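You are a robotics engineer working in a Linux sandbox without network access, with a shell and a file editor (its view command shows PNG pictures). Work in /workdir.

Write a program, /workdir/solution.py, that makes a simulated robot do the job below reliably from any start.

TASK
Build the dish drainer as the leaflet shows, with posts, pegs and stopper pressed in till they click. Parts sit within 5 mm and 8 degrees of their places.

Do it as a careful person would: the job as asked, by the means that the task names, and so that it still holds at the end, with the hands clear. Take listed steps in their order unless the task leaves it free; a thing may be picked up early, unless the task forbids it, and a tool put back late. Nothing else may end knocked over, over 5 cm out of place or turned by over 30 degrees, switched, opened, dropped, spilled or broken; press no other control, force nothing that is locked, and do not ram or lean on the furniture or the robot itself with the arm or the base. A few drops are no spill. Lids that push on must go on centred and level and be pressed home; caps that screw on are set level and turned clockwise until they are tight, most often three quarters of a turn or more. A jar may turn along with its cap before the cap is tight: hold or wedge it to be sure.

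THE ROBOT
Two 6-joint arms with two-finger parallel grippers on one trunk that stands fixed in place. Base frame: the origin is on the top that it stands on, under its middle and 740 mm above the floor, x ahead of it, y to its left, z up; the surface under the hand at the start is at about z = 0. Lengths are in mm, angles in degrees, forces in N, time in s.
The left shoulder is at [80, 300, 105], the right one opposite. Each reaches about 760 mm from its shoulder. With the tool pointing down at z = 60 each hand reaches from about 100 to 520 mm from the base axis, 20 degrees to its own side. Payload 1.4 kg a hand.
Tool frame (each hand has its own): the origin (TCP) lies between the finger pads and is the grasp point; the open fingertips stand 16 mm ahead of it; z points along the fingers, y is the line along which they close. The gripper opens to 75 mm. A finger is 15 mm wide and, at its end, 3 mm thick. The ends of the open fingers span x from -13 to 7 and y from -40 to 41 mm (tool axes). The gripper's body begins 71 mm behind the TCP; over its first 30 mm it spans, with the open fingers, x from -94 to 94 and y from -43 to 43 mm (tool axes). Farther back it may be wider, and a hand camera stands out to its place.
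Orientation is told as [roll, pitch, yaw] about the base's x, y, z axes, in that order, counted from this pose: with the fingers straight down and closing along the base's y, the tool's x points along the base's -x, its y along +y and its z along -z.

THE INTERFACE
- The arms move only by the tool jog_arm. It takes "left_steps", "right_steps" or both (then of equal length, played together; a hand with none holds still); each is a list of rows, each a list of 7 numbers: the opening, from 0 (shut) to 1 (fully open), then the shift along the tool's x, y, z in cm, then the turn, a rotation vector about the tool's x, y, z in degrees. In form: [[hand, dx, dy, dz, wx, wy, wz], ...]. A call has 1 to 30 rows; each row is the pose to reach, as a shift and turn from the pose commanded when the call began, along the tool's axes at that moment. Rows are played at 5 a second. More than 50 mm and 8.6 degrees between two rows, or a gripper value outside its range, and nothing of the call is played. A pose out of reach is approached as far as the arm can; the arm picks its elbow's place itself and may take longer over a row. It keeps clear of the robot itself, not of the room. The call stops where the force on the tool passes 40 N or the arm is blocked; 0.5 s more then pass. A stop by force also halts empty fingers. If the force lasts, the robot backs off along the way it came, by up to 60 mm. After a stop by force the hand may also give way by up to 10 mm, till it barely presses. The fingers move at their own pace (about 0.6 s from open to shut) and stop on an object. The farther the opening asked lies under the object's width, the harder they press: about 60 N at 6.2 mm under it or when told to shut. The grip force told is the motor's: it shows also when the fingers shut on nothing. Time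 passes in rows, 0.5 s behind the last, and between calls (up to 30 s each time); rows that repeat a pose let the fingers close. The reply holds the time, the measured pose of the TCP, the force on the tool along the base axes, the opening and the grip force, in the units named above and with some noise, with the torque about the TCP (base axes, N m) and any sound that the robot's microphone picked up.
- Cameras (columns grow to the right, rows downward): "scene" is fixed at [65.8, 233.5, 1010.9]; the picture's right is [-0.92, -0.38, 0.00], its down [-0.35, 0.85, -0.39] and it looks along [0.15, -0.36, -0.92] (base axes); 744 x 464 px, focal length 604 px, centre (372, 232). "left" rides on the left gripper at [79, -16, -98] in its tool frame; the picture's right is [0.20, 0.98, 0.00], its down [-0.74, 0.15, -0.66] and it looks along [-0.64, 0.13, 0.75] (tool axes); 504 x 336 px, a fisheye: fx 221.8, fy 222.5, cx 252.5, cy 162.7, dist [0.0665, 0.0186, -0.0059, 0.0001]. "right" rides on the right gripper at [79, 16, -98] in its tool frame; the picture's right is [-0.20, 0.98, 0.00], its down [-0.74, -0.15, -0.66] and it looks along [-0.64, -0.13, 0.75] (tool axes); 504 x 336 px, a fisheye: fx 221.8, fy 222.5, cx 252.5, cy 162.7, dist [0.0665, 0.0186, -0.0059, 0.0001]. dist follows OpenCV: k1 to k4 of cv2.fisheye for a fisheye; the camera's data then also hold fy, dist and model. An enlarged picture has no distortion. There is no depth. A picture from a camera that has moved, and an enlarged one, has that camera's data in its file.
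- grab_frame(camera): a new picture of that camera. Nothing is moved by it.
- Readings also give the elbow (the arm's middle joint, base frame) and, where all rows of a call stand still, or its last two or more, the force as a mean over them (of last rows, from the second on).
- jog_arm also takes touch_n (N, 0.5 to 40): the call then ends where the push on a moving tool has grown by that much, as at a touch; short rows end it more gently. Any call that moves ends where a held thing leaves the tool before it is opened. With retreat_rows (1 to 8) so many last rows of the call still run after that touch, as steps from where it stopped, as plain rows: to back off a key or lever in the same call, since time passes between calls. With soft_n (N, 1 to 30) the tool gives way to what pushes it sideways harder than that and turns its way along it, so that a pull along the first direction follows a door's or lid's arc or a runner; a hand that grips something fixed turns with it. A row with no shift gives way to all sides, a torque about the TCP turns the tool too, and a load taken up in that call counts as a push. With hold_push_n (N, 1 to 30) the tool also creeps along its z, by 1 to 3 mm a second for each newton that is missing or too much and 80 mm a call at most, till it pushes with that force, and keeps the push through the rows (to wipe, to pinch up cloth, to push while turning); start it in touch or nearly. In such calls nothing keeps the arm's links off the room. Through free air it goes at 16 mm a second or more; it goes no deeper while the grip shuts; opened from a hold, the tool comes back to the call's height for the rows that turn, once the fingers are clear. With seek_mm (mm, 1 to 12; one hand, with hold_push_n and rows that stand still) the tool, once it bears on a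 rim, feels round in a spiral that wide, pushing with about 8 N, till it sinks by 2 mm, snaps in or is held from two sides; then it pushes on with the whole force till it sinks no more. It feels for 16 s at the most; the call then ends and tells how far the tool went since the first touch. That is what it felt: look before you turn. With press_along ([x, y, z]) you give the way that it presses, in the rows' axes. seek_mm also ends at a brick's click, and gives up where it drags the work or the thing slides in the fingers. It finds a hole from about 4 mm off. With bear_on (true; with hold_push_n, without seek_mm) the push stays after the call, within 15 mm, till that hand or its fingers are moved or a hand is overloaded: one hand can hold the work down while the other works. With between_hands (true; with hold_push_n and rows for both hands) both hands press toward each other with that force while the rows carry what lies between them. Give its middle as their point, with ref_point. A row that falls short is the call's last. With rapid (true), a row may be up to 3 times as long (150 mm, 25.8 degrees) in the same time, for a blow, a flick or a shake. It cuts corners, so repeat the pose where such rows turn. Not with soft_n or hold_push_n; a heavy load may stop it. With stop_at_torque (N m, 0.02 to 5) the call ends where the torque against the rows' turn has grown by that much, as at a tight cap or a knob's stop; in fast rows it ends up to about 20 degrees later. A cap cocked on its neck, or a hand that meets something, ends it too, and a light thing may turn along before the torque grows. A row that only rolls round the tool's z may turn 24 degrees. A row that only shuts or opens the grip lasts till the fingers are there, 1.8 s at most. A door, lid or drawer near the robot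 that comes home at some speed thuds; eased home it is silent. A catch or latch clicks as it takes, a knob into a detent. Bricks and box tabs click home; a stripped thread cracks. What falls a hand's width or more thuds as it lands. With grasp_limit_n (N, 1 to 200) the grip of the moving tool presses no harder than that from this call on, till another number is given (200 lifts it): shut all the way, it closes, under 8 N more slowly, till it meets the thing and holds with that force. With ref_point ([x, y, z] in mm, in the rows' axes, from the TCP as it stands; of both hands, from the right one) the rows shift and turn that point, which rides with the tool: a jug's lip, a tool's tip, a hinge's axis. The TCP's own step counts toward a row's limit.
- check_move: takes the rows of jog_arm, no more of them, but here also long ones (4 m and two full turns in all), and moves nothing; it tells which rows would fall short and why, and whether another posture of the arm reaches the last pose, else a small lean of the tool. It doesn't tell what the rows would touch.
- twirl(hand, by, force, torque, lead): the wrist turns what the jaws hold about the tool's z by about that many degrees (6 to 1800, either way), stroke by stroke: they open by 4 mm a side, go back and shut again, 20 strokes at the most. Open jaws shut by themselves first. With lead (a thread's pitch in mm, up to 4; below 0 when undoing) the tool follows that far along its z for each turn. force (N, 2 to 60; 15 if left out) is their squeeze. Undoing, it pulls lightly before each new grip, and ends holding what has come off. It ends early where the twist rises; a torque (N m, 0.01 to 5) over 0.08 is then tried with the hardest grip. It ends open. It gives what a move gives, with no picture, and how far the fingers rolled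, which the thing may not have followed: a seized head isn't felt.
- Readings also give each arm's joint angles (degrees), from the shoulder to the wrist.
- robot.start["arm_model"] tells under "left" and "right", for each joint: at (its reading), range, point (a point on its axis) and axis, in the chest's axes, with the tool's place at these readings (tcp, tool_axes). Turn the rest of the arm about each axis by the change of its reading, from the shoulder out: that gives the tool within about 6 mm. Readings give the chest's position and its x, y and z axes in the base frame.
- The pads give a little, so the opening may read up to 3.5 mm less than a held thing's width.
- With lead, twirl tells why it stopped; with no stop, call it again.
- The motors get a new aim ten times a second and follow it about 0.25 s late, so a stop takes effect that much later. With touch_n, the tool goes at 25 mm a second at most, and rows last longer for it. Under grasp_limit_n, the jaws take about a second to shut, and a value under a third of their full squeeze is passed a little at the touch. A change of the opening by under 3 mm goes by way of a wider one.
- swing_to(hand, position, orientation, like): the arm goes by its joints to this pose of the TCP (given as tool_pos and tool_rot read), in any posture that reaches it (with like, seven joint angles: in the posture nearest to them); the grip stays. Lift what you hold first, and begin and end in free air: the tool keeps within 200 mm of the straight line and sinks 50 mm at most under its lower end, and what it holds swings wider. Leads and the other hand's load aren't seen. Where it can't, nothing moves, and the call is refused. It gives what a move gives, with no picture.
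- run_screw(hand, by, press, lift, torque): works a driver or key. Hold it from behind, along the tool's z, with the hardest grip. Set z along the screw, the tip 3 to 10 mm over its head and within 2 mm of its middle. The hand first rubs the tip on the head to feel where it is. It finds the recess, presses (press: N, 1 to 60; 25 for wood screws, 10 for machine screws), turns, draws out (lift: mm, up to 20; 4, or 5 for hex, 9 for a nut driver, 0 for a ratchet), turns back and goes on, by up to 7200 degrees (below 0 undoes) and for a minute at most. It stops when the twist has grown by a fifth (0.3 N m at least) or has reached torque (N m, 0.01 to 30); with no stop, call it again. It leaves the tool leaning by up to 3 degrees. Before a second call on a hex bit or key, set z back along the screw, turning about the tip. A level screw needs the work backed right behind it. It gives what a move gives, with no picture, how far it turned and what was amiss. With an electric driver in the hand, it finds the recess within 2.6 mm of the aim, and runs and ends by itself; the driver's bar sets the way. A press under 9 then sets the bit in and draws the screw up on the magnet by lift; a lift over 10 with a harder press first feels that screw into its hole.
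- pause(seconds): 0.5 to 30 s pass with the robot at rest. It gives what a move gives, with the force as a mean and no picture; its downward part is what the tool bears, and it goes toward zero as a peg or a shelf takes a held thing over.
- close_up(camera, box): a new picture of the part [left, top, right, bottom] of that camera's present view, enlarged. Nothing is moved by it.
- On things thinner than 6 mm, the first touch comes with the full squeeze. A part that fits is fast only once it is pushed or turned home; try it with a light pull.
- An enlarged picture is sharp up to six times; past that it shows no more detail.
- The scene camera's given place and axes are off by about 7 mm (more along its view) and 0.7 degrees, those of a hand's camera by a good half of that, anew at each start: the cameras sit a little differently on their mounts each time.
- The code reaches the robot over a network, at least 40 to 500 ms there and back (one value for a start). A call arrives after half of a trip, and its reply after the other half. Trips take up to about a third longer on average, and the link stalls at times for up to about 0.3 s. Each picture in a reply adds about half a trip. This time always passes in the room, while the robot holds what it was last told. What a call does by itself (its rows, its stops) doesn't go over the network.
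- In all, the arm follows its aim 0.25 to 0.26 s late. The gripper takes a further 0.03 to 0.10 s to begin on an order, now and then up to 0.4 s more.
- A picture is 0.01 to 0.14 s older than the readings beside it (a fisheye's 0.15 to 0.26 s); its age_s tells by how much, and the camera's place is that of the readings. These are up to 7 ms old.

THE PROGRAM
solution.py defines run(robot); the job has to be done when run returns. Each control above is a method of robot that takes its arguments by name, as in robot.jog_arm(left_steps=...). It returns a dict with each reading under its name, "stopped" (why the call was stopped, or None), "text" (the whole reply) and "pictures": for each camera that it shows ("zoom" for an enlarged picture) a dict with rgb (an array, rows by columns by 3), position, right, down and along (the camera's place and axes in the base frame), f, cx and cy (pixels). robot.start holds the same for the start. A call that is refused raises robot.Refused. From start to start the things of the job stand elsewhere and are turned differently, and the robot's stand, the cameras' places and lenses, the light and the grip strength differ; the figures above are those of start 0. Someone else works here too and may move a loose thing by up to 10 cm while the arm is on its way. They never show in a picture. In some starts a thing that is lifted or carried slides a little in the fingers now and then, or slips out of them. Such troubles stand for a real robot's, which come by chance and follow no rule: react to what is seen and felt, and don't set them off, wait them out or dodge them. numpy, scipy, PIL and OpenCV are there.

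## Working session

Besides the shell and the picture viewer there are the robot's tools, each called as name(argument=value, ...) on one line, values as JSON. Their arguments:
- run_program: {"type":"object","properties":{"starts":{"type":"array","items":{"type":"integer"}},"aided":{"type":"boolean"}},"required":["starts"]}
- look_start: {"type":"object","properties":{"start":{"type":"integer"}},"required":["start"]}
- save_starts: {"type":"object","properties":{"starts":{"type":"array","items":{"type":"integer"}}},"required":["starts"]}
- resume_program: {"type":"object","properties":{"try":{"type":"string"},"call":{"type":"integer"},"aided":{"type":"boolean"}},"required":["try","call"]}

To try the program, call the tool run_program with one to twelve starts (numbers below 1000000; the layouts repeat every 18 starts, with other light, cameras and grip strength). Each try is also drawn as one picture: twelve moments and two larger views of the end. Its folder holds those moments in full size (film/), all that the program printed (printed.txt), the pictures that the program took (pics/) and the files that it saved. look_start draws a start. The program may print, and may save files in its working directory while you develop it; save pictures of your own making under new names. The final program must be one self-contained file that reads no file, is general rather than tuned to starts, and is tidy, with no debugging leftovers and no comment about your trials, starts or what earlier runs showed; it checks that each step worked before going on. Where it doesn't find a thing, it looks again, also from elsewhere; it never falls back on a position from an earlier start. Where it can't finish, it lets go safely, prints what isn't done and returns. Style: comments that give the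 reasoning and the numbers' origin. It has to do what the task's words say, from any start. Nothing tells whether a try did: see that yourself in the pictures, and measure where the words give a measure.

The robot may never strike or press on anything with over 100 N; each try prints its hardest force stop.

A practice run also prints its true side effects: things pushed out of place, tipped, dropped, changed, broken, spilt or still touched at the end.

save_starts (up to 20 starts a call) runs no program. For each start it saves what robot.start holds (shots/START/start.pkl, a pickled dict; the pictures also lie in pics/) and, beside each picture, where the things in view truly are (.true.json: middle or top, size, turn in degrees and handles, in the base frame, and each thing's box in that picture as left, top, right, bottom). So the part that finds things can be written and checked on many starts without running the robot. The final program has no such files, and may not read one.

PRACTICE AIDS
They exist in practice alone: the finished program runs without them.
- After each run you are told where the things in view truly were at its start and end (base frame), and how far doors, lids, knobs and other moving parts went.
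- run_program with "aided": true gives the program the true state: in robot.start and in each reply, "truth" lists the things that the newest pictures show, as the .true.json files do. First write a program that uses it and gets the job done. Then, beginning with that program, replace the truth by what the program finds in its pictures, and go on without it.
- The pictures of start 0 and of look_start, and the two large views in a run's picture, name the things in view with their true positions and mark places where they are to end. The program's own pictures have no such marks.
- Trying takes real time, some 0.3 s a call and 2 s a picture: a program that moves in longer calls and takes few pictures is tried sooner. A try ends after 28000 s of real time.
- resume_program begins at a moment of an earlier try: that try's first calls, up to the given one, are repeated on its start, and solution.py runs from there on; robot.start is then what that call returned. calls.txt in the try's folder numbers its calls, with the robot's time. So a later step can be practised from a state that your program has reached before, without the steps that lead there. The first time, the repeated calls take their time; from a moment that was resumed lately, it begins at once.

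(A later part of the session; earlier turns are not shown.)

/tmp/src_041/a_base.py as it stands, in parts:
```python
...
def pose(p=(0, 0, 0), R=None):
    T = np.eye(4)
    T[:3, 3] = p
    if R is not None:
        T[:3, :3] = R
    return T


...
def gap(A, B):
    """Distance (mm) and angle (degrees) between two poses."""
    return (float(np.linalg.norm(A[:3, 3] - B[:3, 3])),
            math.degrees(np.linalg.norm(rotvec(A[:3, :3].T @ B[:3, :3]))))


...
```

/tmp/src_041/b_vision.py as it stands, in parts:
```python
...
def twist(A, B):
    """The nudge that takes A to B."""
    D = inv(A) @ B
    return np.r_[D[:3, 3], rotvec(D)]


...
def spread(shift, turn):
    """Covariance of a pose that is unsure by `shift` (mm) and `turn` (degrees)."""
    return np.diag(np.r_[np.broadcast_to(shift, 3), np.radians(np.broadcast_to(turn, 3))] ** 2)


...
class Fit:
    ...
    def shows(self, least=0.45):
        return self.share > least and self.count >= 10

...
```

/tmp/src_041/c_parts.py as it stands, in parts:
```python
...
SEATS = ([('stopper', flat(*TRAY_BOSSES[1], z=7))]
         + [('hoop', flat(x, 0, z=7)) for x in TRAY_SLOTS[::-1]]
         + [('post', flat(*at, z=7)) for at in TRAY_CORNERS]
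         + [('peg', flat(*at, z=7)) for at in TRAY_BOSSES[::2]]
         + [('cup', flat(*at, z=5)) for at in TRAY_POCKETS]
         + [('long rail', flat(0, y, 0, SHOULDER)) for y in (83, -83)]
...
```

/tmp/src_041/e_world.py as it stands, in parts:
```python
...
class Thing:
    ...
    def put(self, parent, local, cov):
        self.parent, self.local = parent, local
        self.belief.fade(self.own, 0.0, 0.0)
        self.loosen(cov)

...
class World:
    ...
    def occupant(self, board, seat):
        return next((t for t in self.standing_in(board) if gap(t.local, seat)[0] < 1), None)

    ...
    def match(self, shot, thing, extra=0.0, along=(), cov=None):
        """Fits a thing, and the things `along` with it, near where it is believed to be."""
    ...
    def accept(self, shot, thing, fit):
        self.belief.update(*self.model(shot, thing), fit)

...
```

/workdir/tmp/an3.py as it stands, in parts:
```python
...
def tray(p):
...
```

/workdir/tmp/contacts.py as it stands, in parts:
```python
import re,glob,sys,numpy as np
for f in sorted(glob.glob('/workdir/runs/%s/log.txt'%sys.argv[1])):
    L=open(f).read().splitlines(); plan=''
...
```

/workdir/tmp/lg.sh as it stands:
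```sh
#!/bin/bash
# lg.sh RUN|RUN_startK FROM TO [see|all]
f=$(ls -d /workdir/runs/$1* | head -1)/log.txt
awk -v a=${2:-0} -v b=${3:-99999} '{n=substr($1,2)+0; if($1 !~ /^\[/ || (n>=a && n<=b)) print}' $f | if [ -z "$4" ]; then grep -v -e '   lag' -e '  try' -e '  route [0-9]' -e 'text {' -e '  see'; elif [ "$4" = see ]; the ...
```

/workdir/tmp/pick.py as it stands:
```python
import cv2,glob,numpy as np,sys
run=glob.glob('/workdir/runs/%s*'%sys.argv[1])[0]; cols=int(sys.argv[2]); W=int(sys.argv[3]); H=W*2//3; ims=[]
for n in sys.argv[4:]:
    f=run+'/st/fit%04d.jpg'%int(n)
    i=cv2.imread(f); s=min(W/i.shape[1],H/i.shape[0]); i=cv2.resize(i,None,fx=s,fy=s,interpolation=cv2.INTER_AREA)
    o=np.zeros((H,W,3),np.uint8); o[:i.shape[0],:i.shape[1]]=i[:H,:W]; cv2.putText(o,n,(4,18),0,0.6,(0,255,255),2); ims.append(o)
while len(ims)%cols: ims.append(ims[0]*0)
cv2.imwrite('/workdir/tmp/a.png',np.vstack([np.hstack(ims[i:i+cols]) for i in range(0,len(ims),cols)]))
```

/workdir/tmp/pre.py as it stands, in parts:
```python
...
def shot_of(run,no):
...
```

```bash
cd /workdir && sed -n 1,260p src/g_plan.py
```

```text
# ---------------------------------------------------------------- planning

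FAR = 40.0    # gaps wider than this don't matter
HOVER = 14.0  # a part arrives this far above its hole
# A rail is let go a little above its seat, since the fingertips reach almost to its underside.
EARLY = {'long rail': 1.0, 'short rail': 4.5}


def solid_gaps(balls, solids):
    gaps = np.full(len(balls), FAR)
    for T, half, r in solids:
        d = np.abs((balls[:, :3] - T[:3, 3]) @ T[:3, :3]) - half
        gaps = np.minimum(gaps, np.linalg.norm(np.maximum(d, 0), axis=1) + np.minimum(d.max(1), 0) - r - balls[:, 3])
    return gaps


def placed(kind, T):
    return [(T @ S, half, r) for S, half, r in SOLIDS[kind]]


def hidden(world, point, eyes, but):
    """Which of these cameras have a known thing in their line of sight to the point."""
    line = (point + unit(eyes - point)[:, None] * np.arange(15, 150, 5)[:, None]).reshape(-1, 3)
    solids = [solid for kind, _, T in world.standing([but]) if gap(T, pose(point))[0] < 200 for solid in placed(kind, T)]
    return solid_gaps(np.c_[line, np.zeros(len(line))], solids).reshape(len(eyes), -1).min(1) < 4


class Room:
    """All that one arm has to keep clear of, as groups of solids."""

    def __init__(self, world, arm, but=(), other_arm=True):
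        self.arm = arm
        things = [t for t in world.known() if t not in but and t.parent is not arm]
        other = world.other(arm)
        groups = [placed(t.kind, t.pose()) for t in things]
        groups += [MAST, FEET[other.name]]
        if other_arm:
            groups.append([slab(b[:3], [b[3] + 15] * 3, b[3] + 15) for b in other.bulk(other.true_angles(), False)])
        else:  # wherever it is sent, its upper arm stands about here
            groups.append([rod(other.base + [0, 0, 100], other.base + [0, 0, 400], 125)])
        if world.jars:  # the jars, a tap's spout in front of them, and beyond them the rest of that kit with its leaflet
            front, edge, _ = np.min(world.jars, 0)
            groups += [placed('jar', flat(x, y)) for x, y, _ in world.jars] + [placed('spout', flat(front - 82, edge))]
            groups.append([slab((420, edge + 330, 0), (280, 300, 140)), slab((640, edge + 300, 0), (110, 300, 270))])
        if not world.leaflet.known:  # its foot is nowhere nearer than 480
            groups += [placed('leaflet', flat(480, y)) for y in (-400, 0, 400)]
        a, b = world.wall or np.array([(0, -440, 0), (1, -440, 0)])  # if unseen, as near as the arm's foot allows
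        groups.append([slab(a - (0, 95, 0), (900, 100, 2000), 0, rz(math.degrees(math.atan2(*(b - a)[1::-1]))))])
        groups.append([slab((780, 0, 0), (100, 2000, 2000))])  # the back wall, nowhere nearer than 680
        self.groups = groups
        self.bounds = []
        for solids in groups:
            reach = np.array([[T[:3, 3] + s * (np.abs(T[:3, :3]) @ half + r) for s in (-1, 1)] for T, half, r in solids])
            self.bounds.append((reach[:, 0].min(0) - FAR, reach[:, 1].max(0) + FAR))

    def gaps(self, q, opening, load=None):
        """For each posture: the gap to each group; to the trunk and the upper arm, truly and as the robot sees it; to the table."""
        hand, limbs = self.arm.balls(q, opening)
        frames = links(self.arm.base, q)
        if load is not None:
            hand = np.concatenate([hand, carried(frames[6], load)], 1)
        balls = np.concatenate([hand, limbs], 1).reshape(-1, 4)
        low, high = (balls[:, :3] - balls[:, 3:]).T, (balls[:, :3] + balls[:, 3:]).T
        columns = []
        for solids, (lo, hi) in zip(self.groups, self.bounds):
            near = np.flatnonzero((low[2] < hi[2]) & (high[0] > lo[0]) & (low[0] < hi[0]) & (high[1] > lo[1]) & (low[1] < hi[1]))
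            gaps = np.full(len(balls), FAR)
            if len(near):
                gaps[near] = solid_gaps(balls[near], solids)
            columns.append(gaps.reshape(len(q), -1).min(1))
        commanded = links(self.arm.base, self.arm.reading_for(q))
        for part, joints, solids in ((hand, frames, FEET[self.arm.name]),
                                     (carried(commanded[6], GUARDED_HAND[self.arm.side]), commanded, GUARDED_TRUNK)):
            columns.append(solid_gaps(part.reshape(-1, 4), solids).reshape(len(q), -1).min(1))
            up = (part[..., :3] - joints[1][:, None, :3, 3]) @ joints[1][:, :3, :3]
            up[..., 2] -= np.clip(up[..., 2], 0, UPPER)
            columns.append((np.linalg.norm(up, axis=-1) - part[..., 3] - UPPER_RADIUS).min(1))
        # Fingertips may graze the table; the big parts stay well above it.
        columns.append((balls[:, 2] - balls[:, 3] + np.where(balls[:, 3] < 15, 1.5, -6)).reshape(len(q), -1).min(1))
        return np.minimum(np.stack(columns, 1), FAR)

    def leeway(self, q):
        return leeway(q - self.arm.belief.x[self.arm.own[:6]])

    def way_up(self, q, height, opening):
        """Postures that raise the hand by that height: plumb, by the shoulder or by the elbow, whichever keeps clearest."""
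        base, rises = self.arm.base, np.linspace(0, height, int(height / 15) + 2)[1:]
        ways = [np.array([lifted(base, q, rise, joint) for rise in rises]) for joint in (1, 2)]
        ways.append(angles(base, np.array([raised(links(base, q)[6], rise) for rise in rises])))
        return min(ways, key=lambda way: (np.maximum(20 - self.gaps(way, opening, self.arm.load()), 0) ** 2).sum()
                   + 1e5 * (self.leeway(way).min() < min(self.leeway(q), 3) - 1))

    def detours(self, start, goal):
        """Via points to try: none; up to one level and across; and ever wilder ones by chance."""
        base, rng, tries = self.arm.base, np.random.default_rng(0), [[]]
        ends = [(q, links(base, q)[6]) for q in (start, goal)]
        for level in np.arange(min(T[2, 3] for _, T in ends) + 15, 330, 15):
            rises = [(q, T, level - T[2, 3]) for q, T in ends if level > T[2, 3] + 5]
            swung = [lifted(base, q, rise) for q, _, rise in rises]
            plumb = [angles(base, raised(T, rise)) for _, T, rise in rises]
            tries += [[a if self.leeway(a) > 3 else b for a, b in zip(plumb, swung)], swung]
        for k in range(400):  # raising the shoulder or the elbow lifts the hand
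            size = math.radians(3 + k / 8)
            lifts = [-size * rng.uniform([0, -0.3, -0.5, 0, 0, 0], [0, 1.3, 1.3, 0, 0, 0])
                     + size * rng.normal(size=6) * [0.2, 0, 0, 0.4, 0.3, 0.5] * (k % 2) for _ in range(2)]
            shares = rng.uniform(0, 0.3, 2) * (k % 3 == 0)
            tries.append([start + shares[0] * (goal - start) + lifts[0], goal + shares[1] * (start - goal) + lifts[1]])
        return [np.array([start, *[np.clip(v, JOINT_LOW + 0.1, JOINT_HIGH - 0.1) for v in vias], goal]) for vias in tries]

    def route(self, start, goal, opening, load):
        """A free way from start to goal, as legs of joint angles with the gap at each; None if there is none."""
        base, ends = self.arm.base, np.array([start, goal])
        end_gaps = self.gaps(ends, opening, load).min(1)
        if end_gaps[1] < -4:
            log('  route blocked', np.round(self.gaps(ends, opening, load)[1]))  # dbg
            return None
        end_points, least = links(base, ends)[6][:, :3, 3], min(end_gaps.min() - 1.5, 6)

        def leg(a, b, step):
            q = np.linspace(a, b, int(sweep(base, a, b) / step) + 2)
            return q, self.gaps(q, opening, load).min(1)

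        def lack(q, gaps):
            """The mm missing to a gap of 22. Near an end that is itself tight, it is enough for the gap to grow."""
            away = np.linalg.norm(links(base, q)[6][:, None, :3, 3] - end_points, axis=-1)
            return max((np.minimum((end_gaps + 0.12 * away).min(1) - 1.5, 22) - gaps).max(), 0) + 100 * (gaps.min() < least)

        def effort(stops):
            """What a way's height and winding are worth in such mm. A part is carried low, as it may fall."""
            return links(base, stops)[6][:, 2, 3].max() / (15 if len(load) else 50) + np.abs(np.diff(stops, axis=0)).sum()

        best = np.inf, None
        for cost, stops in sorted([(effort(stops), stops) for stops in self.detours(start, goal)], key=lambda way: way[0]):
            if cost >= best[0]:
                break
            worst = 0.0
            for step in (14, 5):  # coarsely first, which rules most ways out
                legs = []
                for a, b in zip(stops, stops[1:]):
                    if cost + worst < best[0]:
                        legs.append(leg(a, b, step))
                        worst = max(worst, lack(*legs[-1]))
            if cost + worst < best[0]:
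                best = cost + worst, legs
        log('  route', len(best[1]), round(max(lack(*l) for l in best[1]), 1), round(min(g.min() for _, g in best[1]), 1), end_gaps, end_points[:, 2], round(max(links(base, q)[6][:, 2, 3].max() for q, _ in best[1])), len(load) > 0)  # dbg
        return best[1] if min(gaps.min() for _, gaps in best[1]) >= least else None


def sweep(base, a, b):
    """About how far, in mm, the hand's parts travel from posture a to b."""
    T = links(base, np.linspace(a, b, 4))[6]
    shift = np.linalg.norm(np.diff(T[:, :3, 3], axis=0), axis=1).sum()
    return max(shift, 160 * np.abs(b - a).max())


class Grasp:
    """The tool's pose in the part's frame, the part's width there, and how much less it is liked."""

    def __init__(self, kind, G, width, cost, spare=6.0):
        self.kind, self.G, self.width, self.cost = kind, G, width, cost
        self.opening = min(width + 2 * spare, 75.0)

    def moved(self, G):
        return Grasp(self.kind, G, self.width, self.cost, (self.opening - self.width) / 2)

    @cached_property
    def back(self):
        """How far back along its axis the open hand is clear of the part by more than it may be off."""
        balls = finger_balls(self.opening)
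        balls = np.vstack([balls, balls * [1, 0, 1, 1]])
        return next((d for d in range(30, 90, 6)
                     if solid_gaps(carried(self.G @ pose((0, 0, -d)), balls), SOLIDS[self.kind]).min() > 10), 90)

    @cached_property
    def balls(self):
        """The hand, open and shut, in the part's frame. Its big parts get a margin."""
        palm = palm_balls(self.opening, 0) + [0, 0, 0, 10]
        return carried(self.G, np.vstack([finger_balls(self.opening), finger_balls(self.width), palm]))


def rail_grasps(kind, step, leans, width, height, turn):
    """Across a rail that is that wide and high as it lies, with the fingertips 3 mm short of the table."""
    hole, found = TIPS[kind][0, 0], []
    for x in np.linspace(4 - hole, hole - 4, int(2 * hole / step) + 1):
        for lean in leans:
            z = 3 + 16 * math.cos(math.radians(lean)) + 6 * abs(math.sin(math.radians(lean))) - height / 2
            # Near the middle, an error in the hand's turn counts least; the camera sees 80 mm to its side.
            cost = (lean / 30) ** 2 + (x / 75) ** 2 + 0.7 * soft(x + hole, 70, 100) + abs(turn) / 30
            found.append(Grasp(kind, pose((x, 0, RAIL / 2), rx(turn)) @ tool_pose((0, 0, z), 0, lean), width, cost, 4.0))
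    return found


def upright_grasps(kind):
    found = []
    if kind in PLUGGED:
        # Height, width there, and a cost: high grips guide the plug less well and are for tight places.
        spots = {'post': [(44, 16, 0)], 'peg': [(50, 15.7, 0), (68, 15, 0.3), (86, 14.5, 0.8)],
                 'stopper': [(38, 15.6, 0), (42, 15.6, 2), (46, 15.6, 5)]}[kind]
        found = [Grasp(kind, tool_pose((0, 0, height), 0, lean), width, cost + ((lean - 12) / 18) ** 2, 4 if cost > 1 else 6)
                 for height, width, cost in spots for lean in (-20, -10, 0, 5, 10, 20, 28, 35, 42, 50)]
    elif kind == 'hoop':  # across the top bar, about which the hand may also roll
        for y, z, rolls in ((0, 74, (0, 15, -15, 30, -30, 42, -42)), (-30, 69, (0,)), (30, 69, (0,))):
            found += [Grasp(kind, pose((0, y, z), ry(roll)) @ tool_pose((0, 0, 0), 90, lean), 10,
                            ((lean - 5) / 25) ** 2 + (roll / 25) ** 2 + abs(y) / 30, 4.5)
                      for roll in rolls for lean in (-30, -15, 0, 10, 20, 30, 40)]
    elif kind == 'cup':  # round the whole cup, or pinching one wall
        for yaw, half in ((0, 27), (90, 23)):
            for lean in (-30, -15, 0, 12, 24, 35, 45):
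                cost = ((lean - 8) / 25) ** 2
                found.append(Grasp(kind, tool_pose((0, 0, 74), yaw, lean), 2 * half, cost))
                found += [Grasp(kind, flat(0, 0, yaw) @ tool_pose((0, s * (half - 1.5), 79), 0, lean), 2.5, cost + 1.5, 7)
                          for s in (1, -1)]
    else:
        found = rail_grasps(kind, 14, (-30, -15, 0, 12, 24, 35, 45), 18, RAIL, 0)
    return found


def lying_grasps(kind):
    """Grasps for a part that has toppled. The other hand then has to take it over."""
    if kind in RAILS:
        return [g for turn in (90, -90) for g in rail_grasps(kind, 39, (-25, 0, 25), RAIL, 18, turn)]
    # Where on the part, the hand's heading, the width there, and how high that spot lies above the table.
    spots = {'stopper': [((0, 0, 2.5), 0, 10, 11), ((0, 0, 30), 0, 15.6, 8)],
             'post': [((0, 0, z), 0, width, 8) for z, width in ((5, 10), (24, 16), (43, 16), (72, 8.2))],
             'peg': [((0, 0, z), 0, width, 7.5) for z, width in ((24, 16.7), (55, 15.5), (88, 14.4))],
             'hoop': [((0, y, z), 0, 10, 5.5) for y in (LEG, -LEG) for z in (25, 45)],
             'cup': [((0, 0, z), yaw, width, 20) for z in (18, 50) for yaw, width in ((0, 51), (90, 43))]}[kind]
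    found = []
    for at, yaw, width, height in spots:
        for slant in (-30, -15, 0, 15, 30):
            reach = min((height - 1 - 6 * abs(math.sin(math.radians(slant)))) / math.cos(math.radians(slant)), 16)
            found += [Grasp(kind, tool_pose(at, yaw, side * (90 + slant)) @ pose((0, 0, reach - 16)), width,
                            3 + (slant / 25) ** 2, 5) for side in (1, -1)]
    if kind == 'hoop':
        found += [Grasp(kind, pose((0, 0, 75.5), ry(roll)) @ tool_pose((0, 0, 12.5), 90, lean), 10, 3.5, 5)
                  for roll in (90, -90) for lean in (-15, 0, 15)]
    upside_down = {'cup': [(8, 0, 50), (8, 90, 42)], 'stopper': [(-5, 0, 10)]}  # height on the part, heading, width
    found += [Grasp(kind, tool_pose((0, 0, z), yaw, 180 + slant), width, 3 + (slant / 25) ** 2)
              for z, yaw, width in upside_down.get(kind, []) for slant in (-30, -15, 0, 15, 30)]
    return found


@cache
def grasps(kind):
    return upright_grasps(kind) + lying_grasps(kind)


def spins(kind, step):
    """The turns after which a part looks the same."""
    return np.array([flat(0, 0, a) for a in np.arange(0, 360, step if kind in PLUGGED else 180)])


def crowding(gaps, ease):
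    """A cost for gaps under 10 mm. The last column is the table, which fingertips may come close to."""
    blocked = (gaps.min(1) < 0.5 - ease) | (gaps[:, -1] < -2.5)
    eased = gaps + np.eye(gaps.shape[1])[-1] * 7
    return np.where(blocked, np.inf, 6 * (np.maximum(1 - eased / 10, 0) ** 2).sum(1))
```

```bash
cd /workdir && grep -n "IN_HOLE\|CLICKED\|CATCH\|DEPTH" src/c_parts.py; sed -n 260,491p src/g_plan.py
```

```text
31:DEPTH = {'stopper': PLUG, 'post': PLUG, 'peg': PLUG, 'hoop': PLUG, 'cup': 12.0,
40:CATCH = {'stopper': 2.2, 'post': 2.2, 'peg': 2.2, 'hoop': 1.6, 'cup': 1.4, 'long rail': 2.3, 'short rail': 2.3}
42:IN_HOLE = {kind: spread((0.4, 0.4, 0.3), (0.7, 0.7, 0)) for kind in PLUGGED}
43:IN_HOLE.update({'hoop': spread((0.4, 0.35, 0.3), (0.25, 2.5, 0.4)), 'cup': spread((1.2, 1.2, 0.3), (0.4, 0.4, 2))})
44:CLICKED = spread((0.15, 0.15, 0.1), (0.2, 0.2, 0))
45:IN_HOLE.update({kind: spread((0.6, 0.6, 0.4), (1.0, 0.3, 0.3)) for kind in RAILS})
129:                                     [np.maximum(p, [-np.inf, -np.inf, DEPTH[kind]]) for p in SHAPES[kind].pieces],


def rate(world, arm, part, T, options, lift, ease=0.0):
    """For each grasp: the cost of handling the part at pose T, and the best of its spins.

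    All shapes have a few mm of margin; `ease` gives up that much of it, and some of the joints' leeway.
    """
    turns, bold = spins(part.kind, 7.5 if ease else 15), min(ease, 3)
    room = Room(world, arm, [part], other_arm=False)
    costs = np.full((len(options), len(turns)), np.inf)
    own = placed(part.kind, T)
    for k, grasp in enumerate(options):
        at, balls = T @ turns @ grasp.G, carried(T @ turns, grasp.balls[grasp.balls[:, 3] < 12])
        ok = np.flatnonzero((at[:, 2, 2] < -0.55) & ((balls[..., 2] - balls[..., 3]).min(1) > -1 - bold))
        if not len(ok):
            continue
        steps = [at @ pose((0, 0, -share * grasp.back)) for share in (0, 0.5, 1)] + [raised(at, lift / 2), raised(at, lift)]
        q = angles(arm.base, np.array(steps))
        room_left = room.leeway(q).min(0)
        ok = ok[room_left[ok] > 4 - bold]
        if not len(ok):
            continue
        cost = 3 * soft(room_left[ok], 18, 4) ** 2 + ((q[0, ok, 4:] / [0.8, 1.6]) ** 2).sum(1)
        empty = q[:3, ok].reshape(-1, 6)
        itself = solid_gaps(arm.balls(empty, grasp.opening)[0].reshape(-1, 4), own).reshape(3, len(ok), -1).min((0, 2))
        gaps = np.vstack([room.gaps(empty, grasp.opening), room.gaps(q[3:, ok].reshape(-1, 6), grasp.width)])
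        cost += crowding(gaps.reshape(5, len(ok), -1).min(0), ease)
        if part.kind in PLUGGED:  # the hand's camera should see the plug
            cost += 4 * hidden(world, T[:3, 3] + (0, 0, lift - 5), (steps[-1][ok] @ arm.camera.local)[:, :3, 3], part)
        costs[k, ok] = np.where(itself > 1 - bold, cost, np.inf)
    return costs.min(1), turns[costs.argmin(1)]


def lift_of(part):
    """How far a part has to rise to be clear of its hole, or of what it rests on."""
    return 12 + (DEPTH[part.kind] if part.parent or part.astray else 10)


def rate_putting(world, arm, part, seat, options, ease=0.0):
    early = EARLY.get(part.kind, 0.0)
    return rate(world, arm, part, raised(world.tray.pose() @ seat, early), options, DEPTH[part.kind] + HOVER - early, ease)


def ball_gap(A, B):
    return (cdist(A[:, :3], B[:, :3]) - A[:, 3:] - B[:, 3]).min()


def sharing(first, second):
    """For each spin of the second grasp: the cost of having both hands on the part."""
    gaps = np.array([ball_gap(first.balls, B) for B in carried(spins(first.kind, 45), second.balls)])
    return np.where(gaps > 1, 10 + 8 * soft(gaps, 14, 0) ** 2, np.inf)


@cache
def sharing_table(kind):
    options = grasps(kind)
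    table = np.full((len(options),) * 2, np.inf)
    for i, j in zip(*np.triu_indices(len(options), 1)):
        table[i, j] = table[j, i] = sharing(options[i], options[j]).min()
    return table


def onward(world, arm, part, seat, handovers, ease):
    """For each grasp in this arm: the cost of getting the part into its seat with up to so many handovers."""
    options = grasps(part.kind)
    costs = rate_putting(world, arm, part, seat, options, ease)[0]
    if handovers:
        later = onward(world, world.other(arm), part, seat, handovers - 1, ease)
        costs = np.minimum(costs, (sharing_table(part.kind) + later).min(1))
    return costs + [grasp.cost for grasp in options]


class Plan:
    """One arm takes a part; `spin` turns the part's frame to the grasp's. In a handover, the giver has a posture too."""

    def __init__(self, cost, part, arm, grasp, spin, giving=None):
        self.cost, self.part, self.arm, self.grasp, self.spin, self.giving = cost, part, arm, grasp, spin, giving
        self.back = grasp.back if giving is None else grasp.back + 25

    def at(self, short=0.0):
        """The tool's pose at the grasp, or that far short of it."""
        return self.part.pose() @ self.spin @ self.grasp.G @ pose((0, 0, -short))

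    def opening(self, world):
        """The opening that leaves the fingers as far from the part as from its neighbours, up to 9 mm."""
        if self.giving is not None:
            return self.grasp.opening
        room = Room(world, self.arm, [self.part], other_arm=False)
        q = angles(self.arm.base, np.array([self.at(share * self.back) for share in (0, 0.5, 1)]))
        options = np.minimum(np.linspace(self.grasp.opening, self.grasp.width + 18, 6), 75)
        return float(max(options, key=lambda wide: min((wide - self.grasp.width) / 2, room.gaps(q, wide)[:, :-1].min() - 2)))

    def blind(self, world):
        """Whether something hides a loose part from the hand's camera just before the grasp."""
        part, eye = self.part, (self.at(self.back) @ self.arm.camera.local)[None, :3, 3]
        return part.parent is None and hidden(world, part.middle(part.pose()), eye, part)[0]

    def pinches_more(self, world):
        """Whether the fingertips would also shut on something beside the part, such as a wall of the tray."""
        half = self.opening(world) / 2
        between = carried(self.at(), [(0, y, 13, 0.5) for y in np.linspace(-half, half, 40)])
        return any(solid_gaps(between, placed(t.kind, t.pose())).min() < 0 for t in world.known() if t is not self.part)


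def plan_picking(world, part, seat, handovers, ease, tried):
    """The cheapest way over both arms and all grasps to pick up a part for that seat, or None.

    `tried` lists the arms and grasps planned for that seat so far; a second try costs more, and there is no third.
    """
    plans, options = [], grasps(part.kind)
    for arm in world.arms.values():
        total, turns = rate(world, arm, part, part.pose(), options, lift_of(part), ease)
        if np.isfinite(total).any():
            total += onward(world, arm, part, seat, handovers, ease)
            total = (total + 1) * [{0: 1, 1: 2.5}.get(tried.count((arm, g)), np.inf) for g in options]
            plans += [Plan(float(total[k]), part, arm, options[k], turns[k]) for k in np.flatnonzero(np.isfinite(total))]
    plans.sort(key=lambda plan: plan.cost + 10 * plan.blind(world))
    return next((plan for plan in plans if not plan.pinches_more(world)), None)


def meeting_place(world, giver, held, grasp, spin):
    """A plan for the other arm to take the giver's part with that grasp, somewhere in the air; or None."""
    taker, part, n = world.other(giver), giver.held, 6000
    rng = np.random.default_rng(0)
    T = np.tile(np.eye(4), (n, 1, 1))
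    T[:, :3, :3], T[:, :3, 3] = Rotation.random(n, rng).as_matrix(), rng.uniform((220, -120, 150), (380, 120, 300), (n, 3))
    back = pose((0, 0, -grasp.back - 25))
    moves = [(arm, angles(arm.base, np.array([T @ G, T @ G @ back])), Room(world, arm, [part], False))
             for arm, G in ((giver, held.G), (taker, spin @ grasp.G))]
    room_left = np.min([room.leeway(q).min(0) for _, q, room in moves], 0)
    # Low and near the robot, a part that falls does least harm.
    cost = 3 * soft(room_left, 45, 8) ** 2 + T[:, 2, 3] / 150 + T[:, 0, 3] / 150
    for k in np.argsort(np.where(room_left > 8, cost, np.inf))[:min(80, (room_left > 8).sum())]:
        giving, (taking, waiting) = moves[0][1][0, k], moves[1][1][:, k]
        if (all(room.gaps(q[:, k], 60, arm.load()).min() > 25 for arm, q, room in moves)
                and ball_gap(np.vstack(taker.balls(waiting, grasp.opening)), giver.bulk(giving, False)) > 19
                and ball_gap(taker.balls(taking, grasp.opening)[1], giver.bulk(giving)) > 25
                and ball_gap(giver.balls(giving, held.opening)[1], taker.bulk(taking)) > 25):
            return Plan(float(cost[k]), part, taker, grasp, spin, giving)
    return None


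def plan_handover(world, giver, held, seat):
    """How the other arm takes over the giver's part so that it gets nearer to its seat, or None."""
    part = giver.held
    options, turns = grasps(part.kind), spins(part.kind, 45)
    shared = np.array([sharing(held, grasp) for grasp in options])
    for ease in (0.0, 3.0):
        total = shared + onward(world, world.other(giver), part, seat, 1, ease)[:, None]
        for k in np.argsort(total, axis=None)[:min(30, np.isfinite(total).sum())]:
            plan = meeting_place(world, giver, held, options[k // len(turns)], turns[k % len(turns)])
            if plan:
                return plan
    return None


def plan_unloading(world, arm, standing):
    """A tool pose that brings the held part down to just above an empty piece of the table, or None.

    With `standing` the part is upright there; else it comes down as it is held.
    """
    spots = GRID[::10, ::10].reshape(-1, 2)
    spots = spots[(spots[:, 0] > 110) & (spots[:, 1] < world.left_edge() - 70) & (np.linalg.norm(spots - arm.base[:2], axis=1) < 520)]
    facing = np.array([flat(*p, math.degrees(math.atan2(*(p - arm.base[:2])[::-1]))) for p in spots])
    if standing:
        holds = [flat(0, 0, turn) @ inv(arm.held.relative()) for turn in range(0, 360, 20)]
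    else:
        holds = [tool_pose((0, 0, 0), turn, lean) for lean in (0, 20) for turn in range(-90, 91, 30)]
    balls, room, best = np.vstack([arm.load(), finger_balls(arm.opening)]), Room(world, arm, other_arm=False), (-9, None)
    for hold in holds:
        down = carried(hold, balls)
        T = facing @ raised(hold, 1.5 - (down[:, 2] - down[:, 3]).min())
        q = angles(arm.base, np.array([T, raised(T, 50)]))
        ok = np.flatnonzero(room.leeway(q).min(0) > 8)
        if len(ok):
            gaps = room.gaps(q[:, ok].reshape(-1, 6), arm.opening + 14, arm.load()).reshape(2, len(ok), -1).min(0)
            gaps = np.where(gaps[:, -1] > 1, gaps[:, :-1].min(1), 0)
            # Roomy, at a handy reach, and towards the middle, where both arms get at it.
            merit = (gaps - np.abs(spots[ok, 1]) / 100 - np.abs(np.linalg.norm(spots[ok] - arm.base[:2], axis=1) - 340) / 15
                     - 3 * (q[0, ok, 4:] ** 2).sum(1))
            merit[gaps < 4] = -np.inf
            best = max(best, (merit.max(), T[ok[merit.argmax()]]), key=lambda option: option[0])
    return best[1]


def vantage(world, arm, point, seed, distance, unlike=None):
    """A posture from which the hand's camera has the point in plain view, with its cost; or None.

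    It looks past the other arm if that one is at work, and from another side than a camera at `unlike`.
    """
    rng, n = np.random.default_rng(seed), 5000
    other = world.other(arm)
    slant, far = np.radians(rng.uniform(0, 65 if other.held else 50, n)), distance * rng.uniform(0.75, 1.3, n)
    looks = Rotation.from_euler('ZYZ', np.c_[rng.uniform(0, 2 * np.pi, n), np.pi - slant,
                                             rng.uniform(0, 2 * np.pi, n)]).as_matrix()
    C = np.tile(np.eye(4), (n, 1, 1))
    C[:, :3, 3] = point - looks[:, :, 2] * far[:, None]
    C[:, :3, :3] = looks @ rx(-19)  # the clear part of the picture lies 19 degrees above its middle
    T = C @ inv(arm.camera.local)
    q = angles(arm.base, T)
    room = Room(world, arm, other_arm=bool(other.held))
    cost = ((slant / 0.45) ** 2 + ((far / distance - 1) / 0.25) ** 2 + ((q[:, 4:] / [0.7, 2.0]) ** 2).sum(1)
            + 0.4 * np.abs(q - arm.q).max(1) + 4 * soft(-arm.side * T[:, 1, 3], 0, 150) + rng.uniform(0, 0.5, n))
    if unlike is not None:
        cost += 8 * soft(looks[:, :, 2] @ unit(point - unlike), 0.6, 0.95)
    # At 150 mm the fingers pass over all that may stand unseen on the table.
    ok = np.flatnonzero((room.leeway(q) > 6) & (T[:, 2, 3] > 150) & (T[:, 0, 3] < 480))
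    if other.held:
        balls = np.vstack(other.balls(other.true_angles(), other.opening))
        along = np.maximum((point - balls[:, :3]) @ looks[ok, :, 2].T, 0)
        aside = np.sqrt(np.maximum(((point - balls[:, :3]) ** 2).sum(1)[:, None] - along ** 2, 0))
        ok = ok[(aside - balls[:, 3:] > 6 + 0.08 * along).all(0)]
    if unlike is not None and len(ok):
        cost[ok] += 12 * hidden(world, point, C[ok, :3, 3], other.held)
    ok = ok[np.argsort(cost[ok])[:150]]
    if len(ok):
        ok = ok[room.gaps(q[ok], 75).min(1) > 25]
    return (float(cost[ok[0]]), q[ok[0]]) if len(ok) else None


def arm_gap(a, qa, b, qb):
    """The least gap between arm a in each of its postures and arm b in any of its own."""
    return np.array([ball_gap(A, b.bulk(qb).reshape(-1, 4)) for A in a.bulk(qa)])


def parking(world, arm, heading, postures):
    """A high, drawn-in posture near that heading which leaves the other arm room for its postures."""
    q = np.radians([[h, shoulder, elbow, 92, 0, 0] for h in range(-90, 91, 10) for shoulder, elbow in ((-14, 92), (-45, 90))])
    want = 0.5 * (arm.q[0] + 0.3 * arm.side) if heading is None else math.radians(heading)
    gaps = Room(world, arm, other_arm=False).gaps(q, 75, arm.load()).min(1)
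    cost = np.abs(q[:, 0] - want) - 0.3 * q[:, 1] + 10 * soft(gaps, 35, 0) ** 2 + 100 * (gaps < 8)
    return q[(cost + 10 * soft(arm_gap(arm, q, world.other(arm), postures), 120, 0) ** 2).argmin()]
```

```bash
cd /workdir && cat > tmp/t22.py <<'E'
exec(open('/workdir/tmp/pre.py').read())
def log(*a): pass
run=sys.argv[1]; k=int(sys.argv[2]); a,b=int(sys.argv[3]),int(sys.argv[4])
seat=[s for kind,s in SEATS if kind=='hoop'][k]
for f in sorted(glob.glob('/workdir/runs/%s/st/shot*.pkl'%run)):
    no=int(f[-8:-4])
    if not a<=no<=b: continue
    w,s=shot_of(run,no)
    h=w.occupant(w.tray,seat)
    if h is None or s.name!='scene' and gap(s.pose(),h.pose())[0]>330: continue
    fit=w.match(s,w.tray)
    if not fit.shows(): continue
    w.accept(s,w.tray,fit)
    fit=w.match(s,h,extra=spread((0.5,0.5,0.3),(3,3,0.5)))
    if fit.count>25: print(no,s.name,round(fit.share,2),fit.count,twist(w.tray.pose()@seat,s.pose()@fit.T)*[1,1,1,57,57,57])
E
export OMP_NUM_THREADS=1 OPENBLAS_NUM_THREADS=1; python3 tmp/t22.py 041_start158 0 50 440 | cut -c1-100; grep "MARK done" runs/041_start158/log.txt | tr '\n' ' '
```

```text
53 right 0.92 89 [ 0.42 -0.11  0.05 -1.33 -0.01  0.19]
63 right 0.89 94 [0.38 0.16 0.21 0.9  0.19 0.15]
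65 right 0.9 86 [ 0.19  0.32  0.17  1.61  0.36 -0.02]
67 right 0.88 89 [0.28 0.07 0.19 1.   0.36 0.01]
73 right 0.96 92 [ 0.63  0.06  0.1  -0.15  0.08  0.25]
83 right 0.77 97 [ 0.48 -0.09  0.14 -0.27  0.44  0.3 ]
85 right 0.68 90 [ 0.79 -0.1   0.23 -0.02  0.12  0.14]
87 right 0.71 96 [ 0.61  0.01  0.3   0.59  0.46 -0.07]
89 right 0.73 96 [ 0.53  0.03  0.22  0.59  0.32 -0.04]
95 right 0.76 94 [0.55 0.38 0.09 1.07 0.36 0.09]
105 right 0.73 90 [0.62 0.05 0.46 0.39 0.19 0.14]
107 right 0.67 87 [0.66 0.02 0.58 0.34 0.11 0.3 ]
109 right 0.66 87 [0.65 0.   0.58 0.37 0.31 0.21]
111 right 0.68 91 [ 0.66 -0.09  0.56  0.23  0.15  0.25]
117 right 0.7 86 [ 0.77 -0.16  0.39 -0.56  0.36  0.43]
127 right 0.78 91 [ 0.55 -0.13  0.3   0.14  0.54  0.21]
132 right 0.77 92 [ 0.76 -0.18  0.58 -0.15  0.26  0.36]
134 right 0.76 88 [ 0.84 -0.08  0.39  0.    0.04  0.26]
140 right 0.83 97 [ 0.59 -0.08  0.29 -0.09  0.55  0.29]
151 right 0.75 84 [ 0.66 -0.23  0.61  0.13  0.41  0.35]
156 right 0.88 98 [ 0.55 -0.08  0.59  0.36  0.42  0.07]
158 right 0.88 96 [ 0.51 -0.08  0.66  0.25  0.49  0.2 ]
164 right 0.84 93 [ 0.6  -0.    0.39  0.21  0.45  0.19]
175 right 0.49 30 [0.29 0.12 0.33 0.82 0.18 0.11]
177 right 0.52 34 [ 0.06 -0.25  0.46  0.72  1.47  0.28]
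183 scene 0.84 47 [ 0.19  0.14  0.1  -0.4  -0.38  0.09]
224 scene 0.79 46 [ 0.12  0.    0.14  1.34 -0.84 -0.09]
232 left 0.74 37 [ 0.45 -0.16  0.28 -0.83  1.83  0.18]
234 left 0.77 40 [ 0.22  0.24  0.25  0.83  1.02 -0.  ]
240 scene 0.83 45 [ 0.25  0.12  0.07  0.78 -0.36  0.06]
249 left 0.94 73 [-0.1   0.04  0.34 -0.87  0.24  0.08]
251 left 0.7 66 [-0.13  0.45  0.77 -0.89  0.04  0.25]
253 left 0.65 63 [-0.2   0.3   0.4  -3.92  0.24 -0.14]
268 left 0.88 106 [ 0.72  0.32  0.22 -1.72 -4.91  0.37]
270 left 0.78 102 [ 0.62  0.17  0.47  0.34 -4.8   0.24]
272 left 0.73 99 [ 0.53  0.4   0.54  0.63 -4.79  0.19]
290 right 0.59 27 [ 0.2  -0.    0.4   1.44 -4.22  0.27]
300 right 0.66 31 [ 0.11  0.1   0.26  0.52 -4.11  0.16]
310 right 0.65 78 [-0.32 -0.04  0.43 -0.69 -4.49 -0.33]
312 right 0.59 77 [ 0.02  0.25  0.53  0.19 -4.82 -0.18]
314 right 0.66 86 [ 0.05  0.16  0.49  0.27 -4.86 -0.18]
320 right 0.64 74 [-0.11  0.16  0.46 -0.01 -4.78 -0.19]
330 right 0.75 48 [ 0.15  0.11  0.51  1.71 -4.82  0.17]
331 scene 0.9 44 [-0.06  0.09  0.21 -0.33 -4.52  0.06]
335 right 0.77 43 [ 0.19  0.05  0.55  1.39 -4.59  0.24]
337 right 0.75 41 [ 0.03  0.08  0.43  1.96 -5.03  0.06]
339 right 0.68 42 [ 0.18 -0.01  1.23 -0.87 -3.48  0.04]
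340 scene 0.9 43 [ 0.03 -0.01  0.28 -0.1  -5.38  0.  ]
342 scene 0.34 26 [ 0.12  0.15  0.23 -0.42 -4.42  0.18]
346 right 0.5 33 [-0.09  0.11  0.29  1.98 -4.6   0.11]
347 scene 0.88 51 [-0.04  0.08  0.21 -0.8  -4.67  0.03]
350 right 0.56 47 [ 0.1   0.09  0.63 -0.03 -4.38 -0.27]
355 right 0.59 68 [ 0.02  0.12  0.52  0.2  -4.32 -0.14]
360 right 0.53 65 [-0.01  0.26  0.61  0.26 -4.37 -0.04]
362 right 0.65 84 [ 0.07 -0.03  0.55  0.16 -4.41 -0.18]
369 right 0.59 74 [ 0.06  0.15  0.43  0.09 -4.61 -0.01]
381 right 0.53 41 [ 0.03 -0.38  0.64 -0.5  -4.88 -0.22]
382 scene 0.73 41 [-0.2   0.2   0.23 -1.6  -4.62 -0.04]
388 right 0.46 38 [ 0.21 -0.01  0.39 -0.2  -3.88 -0.32]
390 right 0.38 33 [ 0.07 -1.88  1.74 -1.1  -2.98 -0.37]
391 scene 0.91 51 [-0.    0.19  0.24 -0.81 -4.72 -0.04]
395 right 0.43 36 [ 0.21  0.12  0.28  0.1  -4.87 -0.09]
396 scene 0.83 48 [-0.04  0.27  0.25 -0.87 -4.57 -0.1 ]
405 left 0.77 73 [ 0.8  -0.22  0.44  0.19 -4.03  0.  ]
406 scene 0.68 38 [-0.21  0.13  0.24 -1.01 -5.   -0.  ]
408 left 0.66 60 [ 0.55 -0.09  0.4   0.12 -4.19  0.2 ]
410 left 0.73 62 [ 0.45 -0.04  0.55  0.25 -4.34  0.2 ]
411 scene 0.71 40 [-0.21  0.14  0.25 -1.05 -5.14  0.02]
414 left 0.66 61 [ 0.27  0.14  0.18  0.69 -4.05  0.1 ]
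[33 146] MARK done 0 stopper [53 230] MARK done 1 hoop [73 306] MARK done 2 hoop [95 395] MARK done 3 hoop [117 467] MARK done 4 hoop [140 552] MARK done 5 hoop [164 633] MARK done 6 hoop [182 698] MARK done 7 post [203 765] MARK done 8 post [223 831] MARK done 9 post [239 886] MARK done 10 post [259 951] MARK done 11 peg [278 1024] MARK done 12 peg [300 1097] MARK done 13 cup [320 1166] MARK done 14 cup [346 1268] MARK done 15 long rail [369 1360] MARK done 16 long rail [395 1473] MARK done 17 short rail [414 1547] MARK done 18 short rail [433 1615] MARK done 1 hoop 
```

```bash
cd /workdir && tmp/lg.sh 041_start158 246 259 all | cut -c1-230; python3 tmp/pick.py 041_start158 3 600 249 251 253 268 270 272
```

```text
[246 906]  put cost [0.07]
[246 906]  near 2.8 14.0
[246 906]   route 3 0 11.8 [11.84 14.  ] [100.17 102.04] 172 True
[248 918]    lag [ 0.05  0.13 -0.19  0.33  0.08  0.16] [-1.  1. -1.  1. -1. -1.] band [0.03 0.1  0.11 0.43 0.46 0.42] bias [-0.05 -0.04 -0.01 -0.16 -0.16 -0.06] [-5.9  5.7 -2.5]
[249 920]   see left tray 0.78 286 [ 0.61  0.27 -0.95  0.03  0.15  0.06] [398.22 -49.81  -0.24] True
[249 920]   see left peg 0.87 45 [-0.34  0.25 -0.95  0.24  0.16 -0.  ] [ 445.52 -101.35   35.11] True
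[249 920]  tips [[-0.3, -0.2, 28.7]] 0.95
[250 924]    lag [ 0.1  -0.51  0.77 -0.72  0.27  0.27] [ 1. -1.  1. -1.  1.  1.] band [0.03 0.1  0.11 0.43 0.46 0.42] bias [-0.05 -0.04 -0.01 -0.16 -0.16 -0.06] [ 2.8 -5.1  1.8]
[250 924]  aim  [[-0.6, 0.2, 17.6]]
[251 926]   see left tray 0.77 320 [ 0.16  1.07  0.35  0.24 -0.12 -0.  ] [398.38 -49.58  -0.26] True
[251 927]  tips [[-1.4, -0.1, 17.0]] 0.93
[252 931]    lag [ 0.07 -0.12 -0.34  0.19  0.25  0.11] [ 1. -1.  1. -1.  1.  1.] band [0.03 0.1  0.11 0.43 0.46 0.42] bias [-0.05 -0.04 -0.01 -0.16 -0.16 -0.06] [ 5.4 -6.5  1.7]
[252 931]  aim  [[-0.7, 0.2, 15.3]]
[253 933]   see left tray 0.77 321 [ 0.49 -0.22 -0.18  0.11 -0.07 -0.07] [398.19 -49.57  -0.27] True
[253 933]  tips [[-0.7, 0.8, 15.3]] 0.93
[254 937]   text {'touch_n': 12} | 
[254 937]  sunk [[0.1, 0.4, 11.9]] [ 4.7 -5.8  1.2]
[255 942]   text {'hold_push_n': 5, 'press_along': [0.6180873824134216, 0.052167306497128606, 0.7843765421238447]} | 
[255 942]  pushed [[-0.4, 0.5, 4.4]] [-2.8  1.1  1.2] False
[256 946]   text {'hold_push_n': 20, 'press_along': [0.8763437809181117, 0.10860045765039514, 0.46928404857215594]} | heard: snap
[256 946]  in [[-0.3, 0.5, -4.5]] [-2.3  1.6 17.3] True
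[259 951] MARK done 11 peg
```

View /workdir/tmp/a.png

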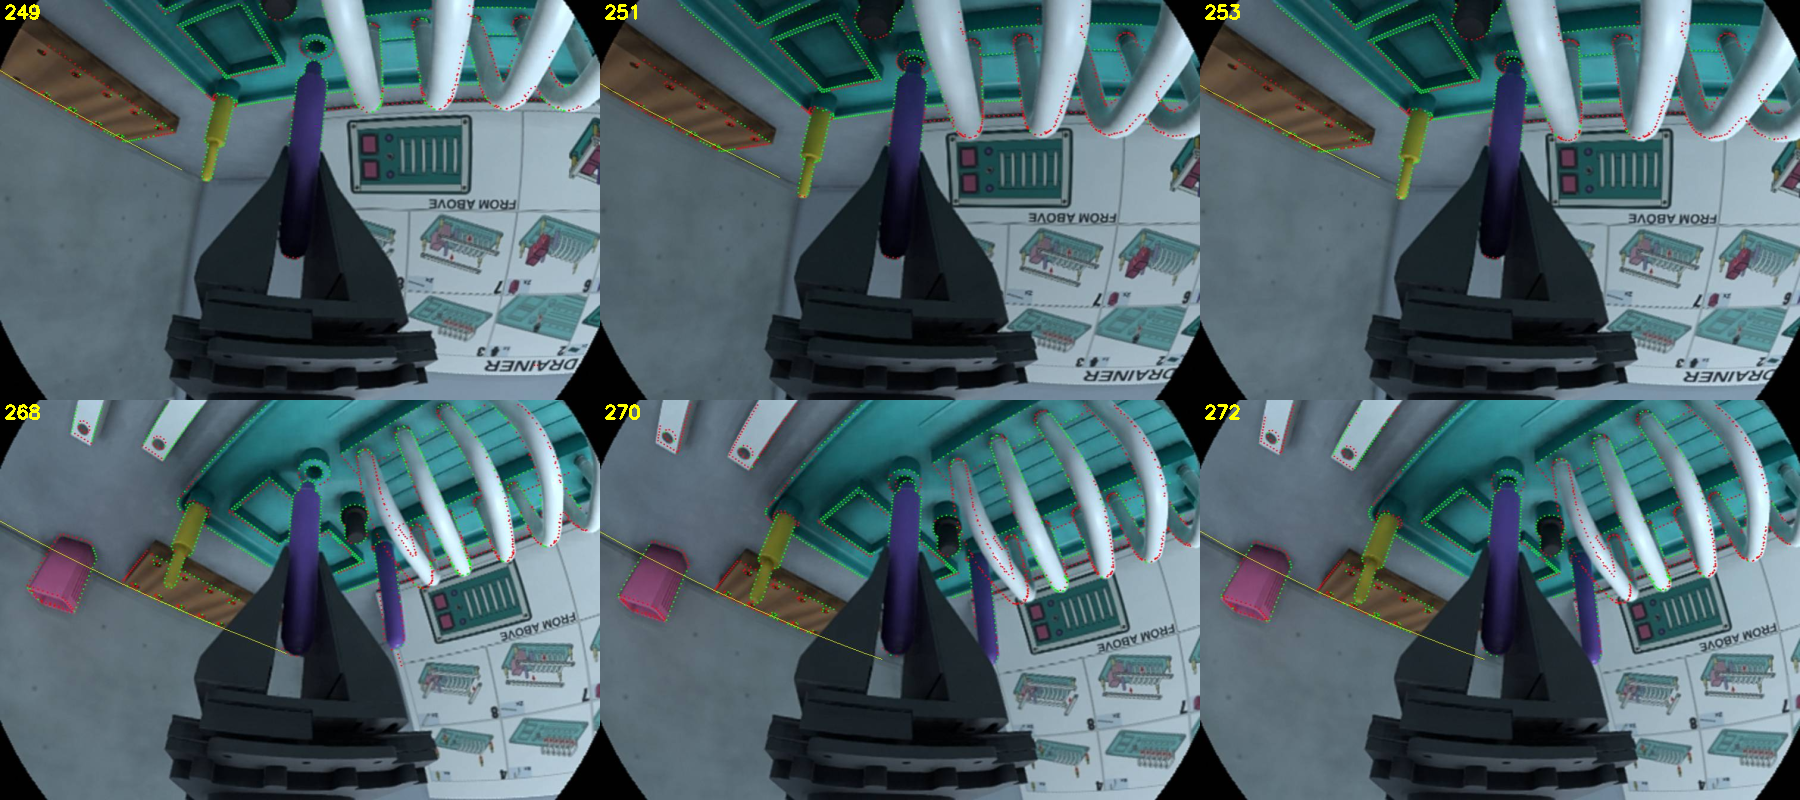

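```bash
cd /workdir && cat > tmp/t23.py <<'E'
exec(open('/workdir/tmp/pre.py').read())
import re
def log(*a): pass
runs=[d.split('/')[-1] for pat in sys.argv[2:] for d in sorted(glob.glob('/workdir/runs/'+pat)) if os.path.exists(d+'/log.txt')]
for run in runs[int(sys.argv[1])::2]:
    L=open('/workdir/runs/%s/log.txt'%run).read()
    c=[int(x) for x in re.findall(r'\[(\d+) \d+\]\s+see (?:left|right) hoop',L)]
    m=re.findall(r'\[(\d+) \d+\] MARK done 18',L)
    if not m: continue
    c=[x for x in c if x>int(m[0])]
    if not c: continue
    try: w,s=shot_of(run,c[0])
    except Exception as e: print(run,'skip'); continue
    fit=w.match(s,w.tray,extra=spread(2,0.5))
    if not fit.shows(0.4): print(run,'no tray'); continue
    w.accept(s,w.tray,fit); out=[]
    for kind,seat in SEATS:
        if kind!='hoop': continue
        h=w.occupant(w.tray,seat)
        if h is None: out.append('  -  '); continue
        h.put(w.tray,seat,spread((0.4,0.35,0.3),(0.25,4,0.4)))
        fit=w.match(s,h)
        out.append('%5.1f'%(twist(w.tray.pose()@seat,s.pose()@fit.T)[4]*57.3)+('' if fit.share>0.4 else '?'))
    print(run,' '.join(out),flush=True)
E
export OMP_NUM_THREADS=1 OPENBLAS_NUM_THREADS=1; (timeout 550 python3 tmp/t23.py 0 '03[4-7]_*' '04*' > /tmp/a0.txt 2>&1 & timeout 550 python3 tmp/t23.py 1 '03[4-7]_*' '04*' > /tmp/a1.txt 2>&1; wait); cat /tmp/a0.txt /tmp/a1.txt | sort | sed 's/_start/_/' | paste - - - | cut -c1-200
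```

```text
034_64  -0.8   0.1   0.4   4.5   0.4  -1.4	034_69  -0.5   0.6   0.9   0.7  -0.6   0.9	034_73   0.3  -0.2   0.3   0.2   0.4  -0.0
034_74  -0.0  -0.5   0.2   0.6  -0.0  -1.8?	034_75   1.0   0.5   0.8   1.1   0.7  -0.2	034_76   0.4  -0.0   0.1   0.2  -0.4   0.0?
034_77   0.3   0.3   0.4   0.2  -0.0   0.0?	034_78  -0.3  -0.2  -0.0  -0.2   0.0  -0.0?	034_79  -0.2  -0.8   0.4   0.1  -0.6  -0.8
034_80 no tray	034_81  -0.6  -0.6   0.3   0.7   0.8   0.5	034_82  -0.2  -0.2  -0.3  -0.3   0.1   1.1
035_83   0.4   0.5   0.4   0.7   0.7   0.1	035_84 no tray	035_85   0.5   0.5   0.9   0.3   0.6   1.9
035_86  -0.7   0.6   0.8   0.2   0.8   0.8	035_87   0.5  -0.3  -0.2   0.0   0.0   0.7	035_88   0.7   1.0   0.5   0.5   0.8  -2.8
035_89  -0.6  -1.0  -0.1  -0.1  -0.0  -0.4	035_90 no tray	035_91 no tray
035_92  -0.3   0.2  -0.1   0.2   0.0   0.5	035_93   0.1   0.1   0.4  -0.1   0.4  -0.4	035_94   0.1  -0.1   0.4  -0.0  -0.3   0.0?
036_126 no tray	036_127 skip	036_128  -0.0  -0.0  -0.1   0.1   0.2  -1.9
036_129 no tray	036_134 no tray	036_136 no tray
036_138  -0.5  -1.0   0.1  -0.8  -0.3   0.5	036_140  -0.6  -0.3   0.3  -4.4   0.3  -6.5	036_143  -0.6  -1.0  -0.9  -0.4  -0.6  -0.0?
036_95   0.2  -0.2  -0.3  -0.2  -0.0  -0.0?	036_98 no tray	036_99   4.4   4.0   4.2   4.4   4.9   3.5
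037_112 no tray	037_113  -0.4  -0.6   0.3  -0.4   0.3  -0.3?	037_117   0.0   0.4  -0.3   0.8  -0.3  -0.0?
037_118  -4.3  -5.3  -0.9  -1.1  -0.5  -1.1	037_119 no tray	037_120   0.1  -0.4  -0.2  -0.5   0.3  -0.5
037_123 no tray	037_127 no tray	037_145   0.1   0.3  -0.6   0.7   0.6   1.3
037_163  -0.2  -0.3   0.3   4.2  -0.3   0.4	037_96 no tray	037_97   0.7   0.9   0.7   0.5   1.0   0.0
040_116 no tray	040_118  -0.1  -0.1  -0.6  -0.4  -0.2   0.1	040_124  -0.1  -0.7  -0.7  -0.4  -0.3  -0.7?
040_131   0.0  -0.1  -0.1   0.4   0.3  -0.2?	040_137   0.3  -0.4   0.5   0.3   0.5   0.2	040_139   0.0   0.2   0.6   0.4  -0.1  -0.0?
040_141   0.6   0.3  -0.4   0.2   0.2   1.4?	040_142 no tray	040_144  -0.1  -0.2   0.2   0.6   4.5   2.1
040_146  -0.0   0.1  -0.0   0.3  -0.3   0.0	040_147   0.8   0.1   0.0   1.0   0.7   0.2	041_148 no tray
041_149   0.5  -0.1   0.7   0.2   0.4  -0.5	041_150   0.5   0.6   0.4   0.7  -0.0  -0.0?	041_151  -0.0   0.3   0.4   0.2   0.5   0.0
041_152 no tray	041_153   0.0   0.4   0.6   0.5   0.8  -0.6?	041_154   0.6  -0.7  -0.0   0.0  -0.1  -1.5
041_155   0.0  -0.1  -0.4   0.2  -0.2  -0.8?	041_156   3.8   3.5   3.9   4.2   4.4   5.3	041_157   0.6  -0.2   0.6   0.2   0.8   0.2
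041_158 no tray	041_166  -0.5   0.2  -0.2  -0.2  -0.3  -0.0?	
```

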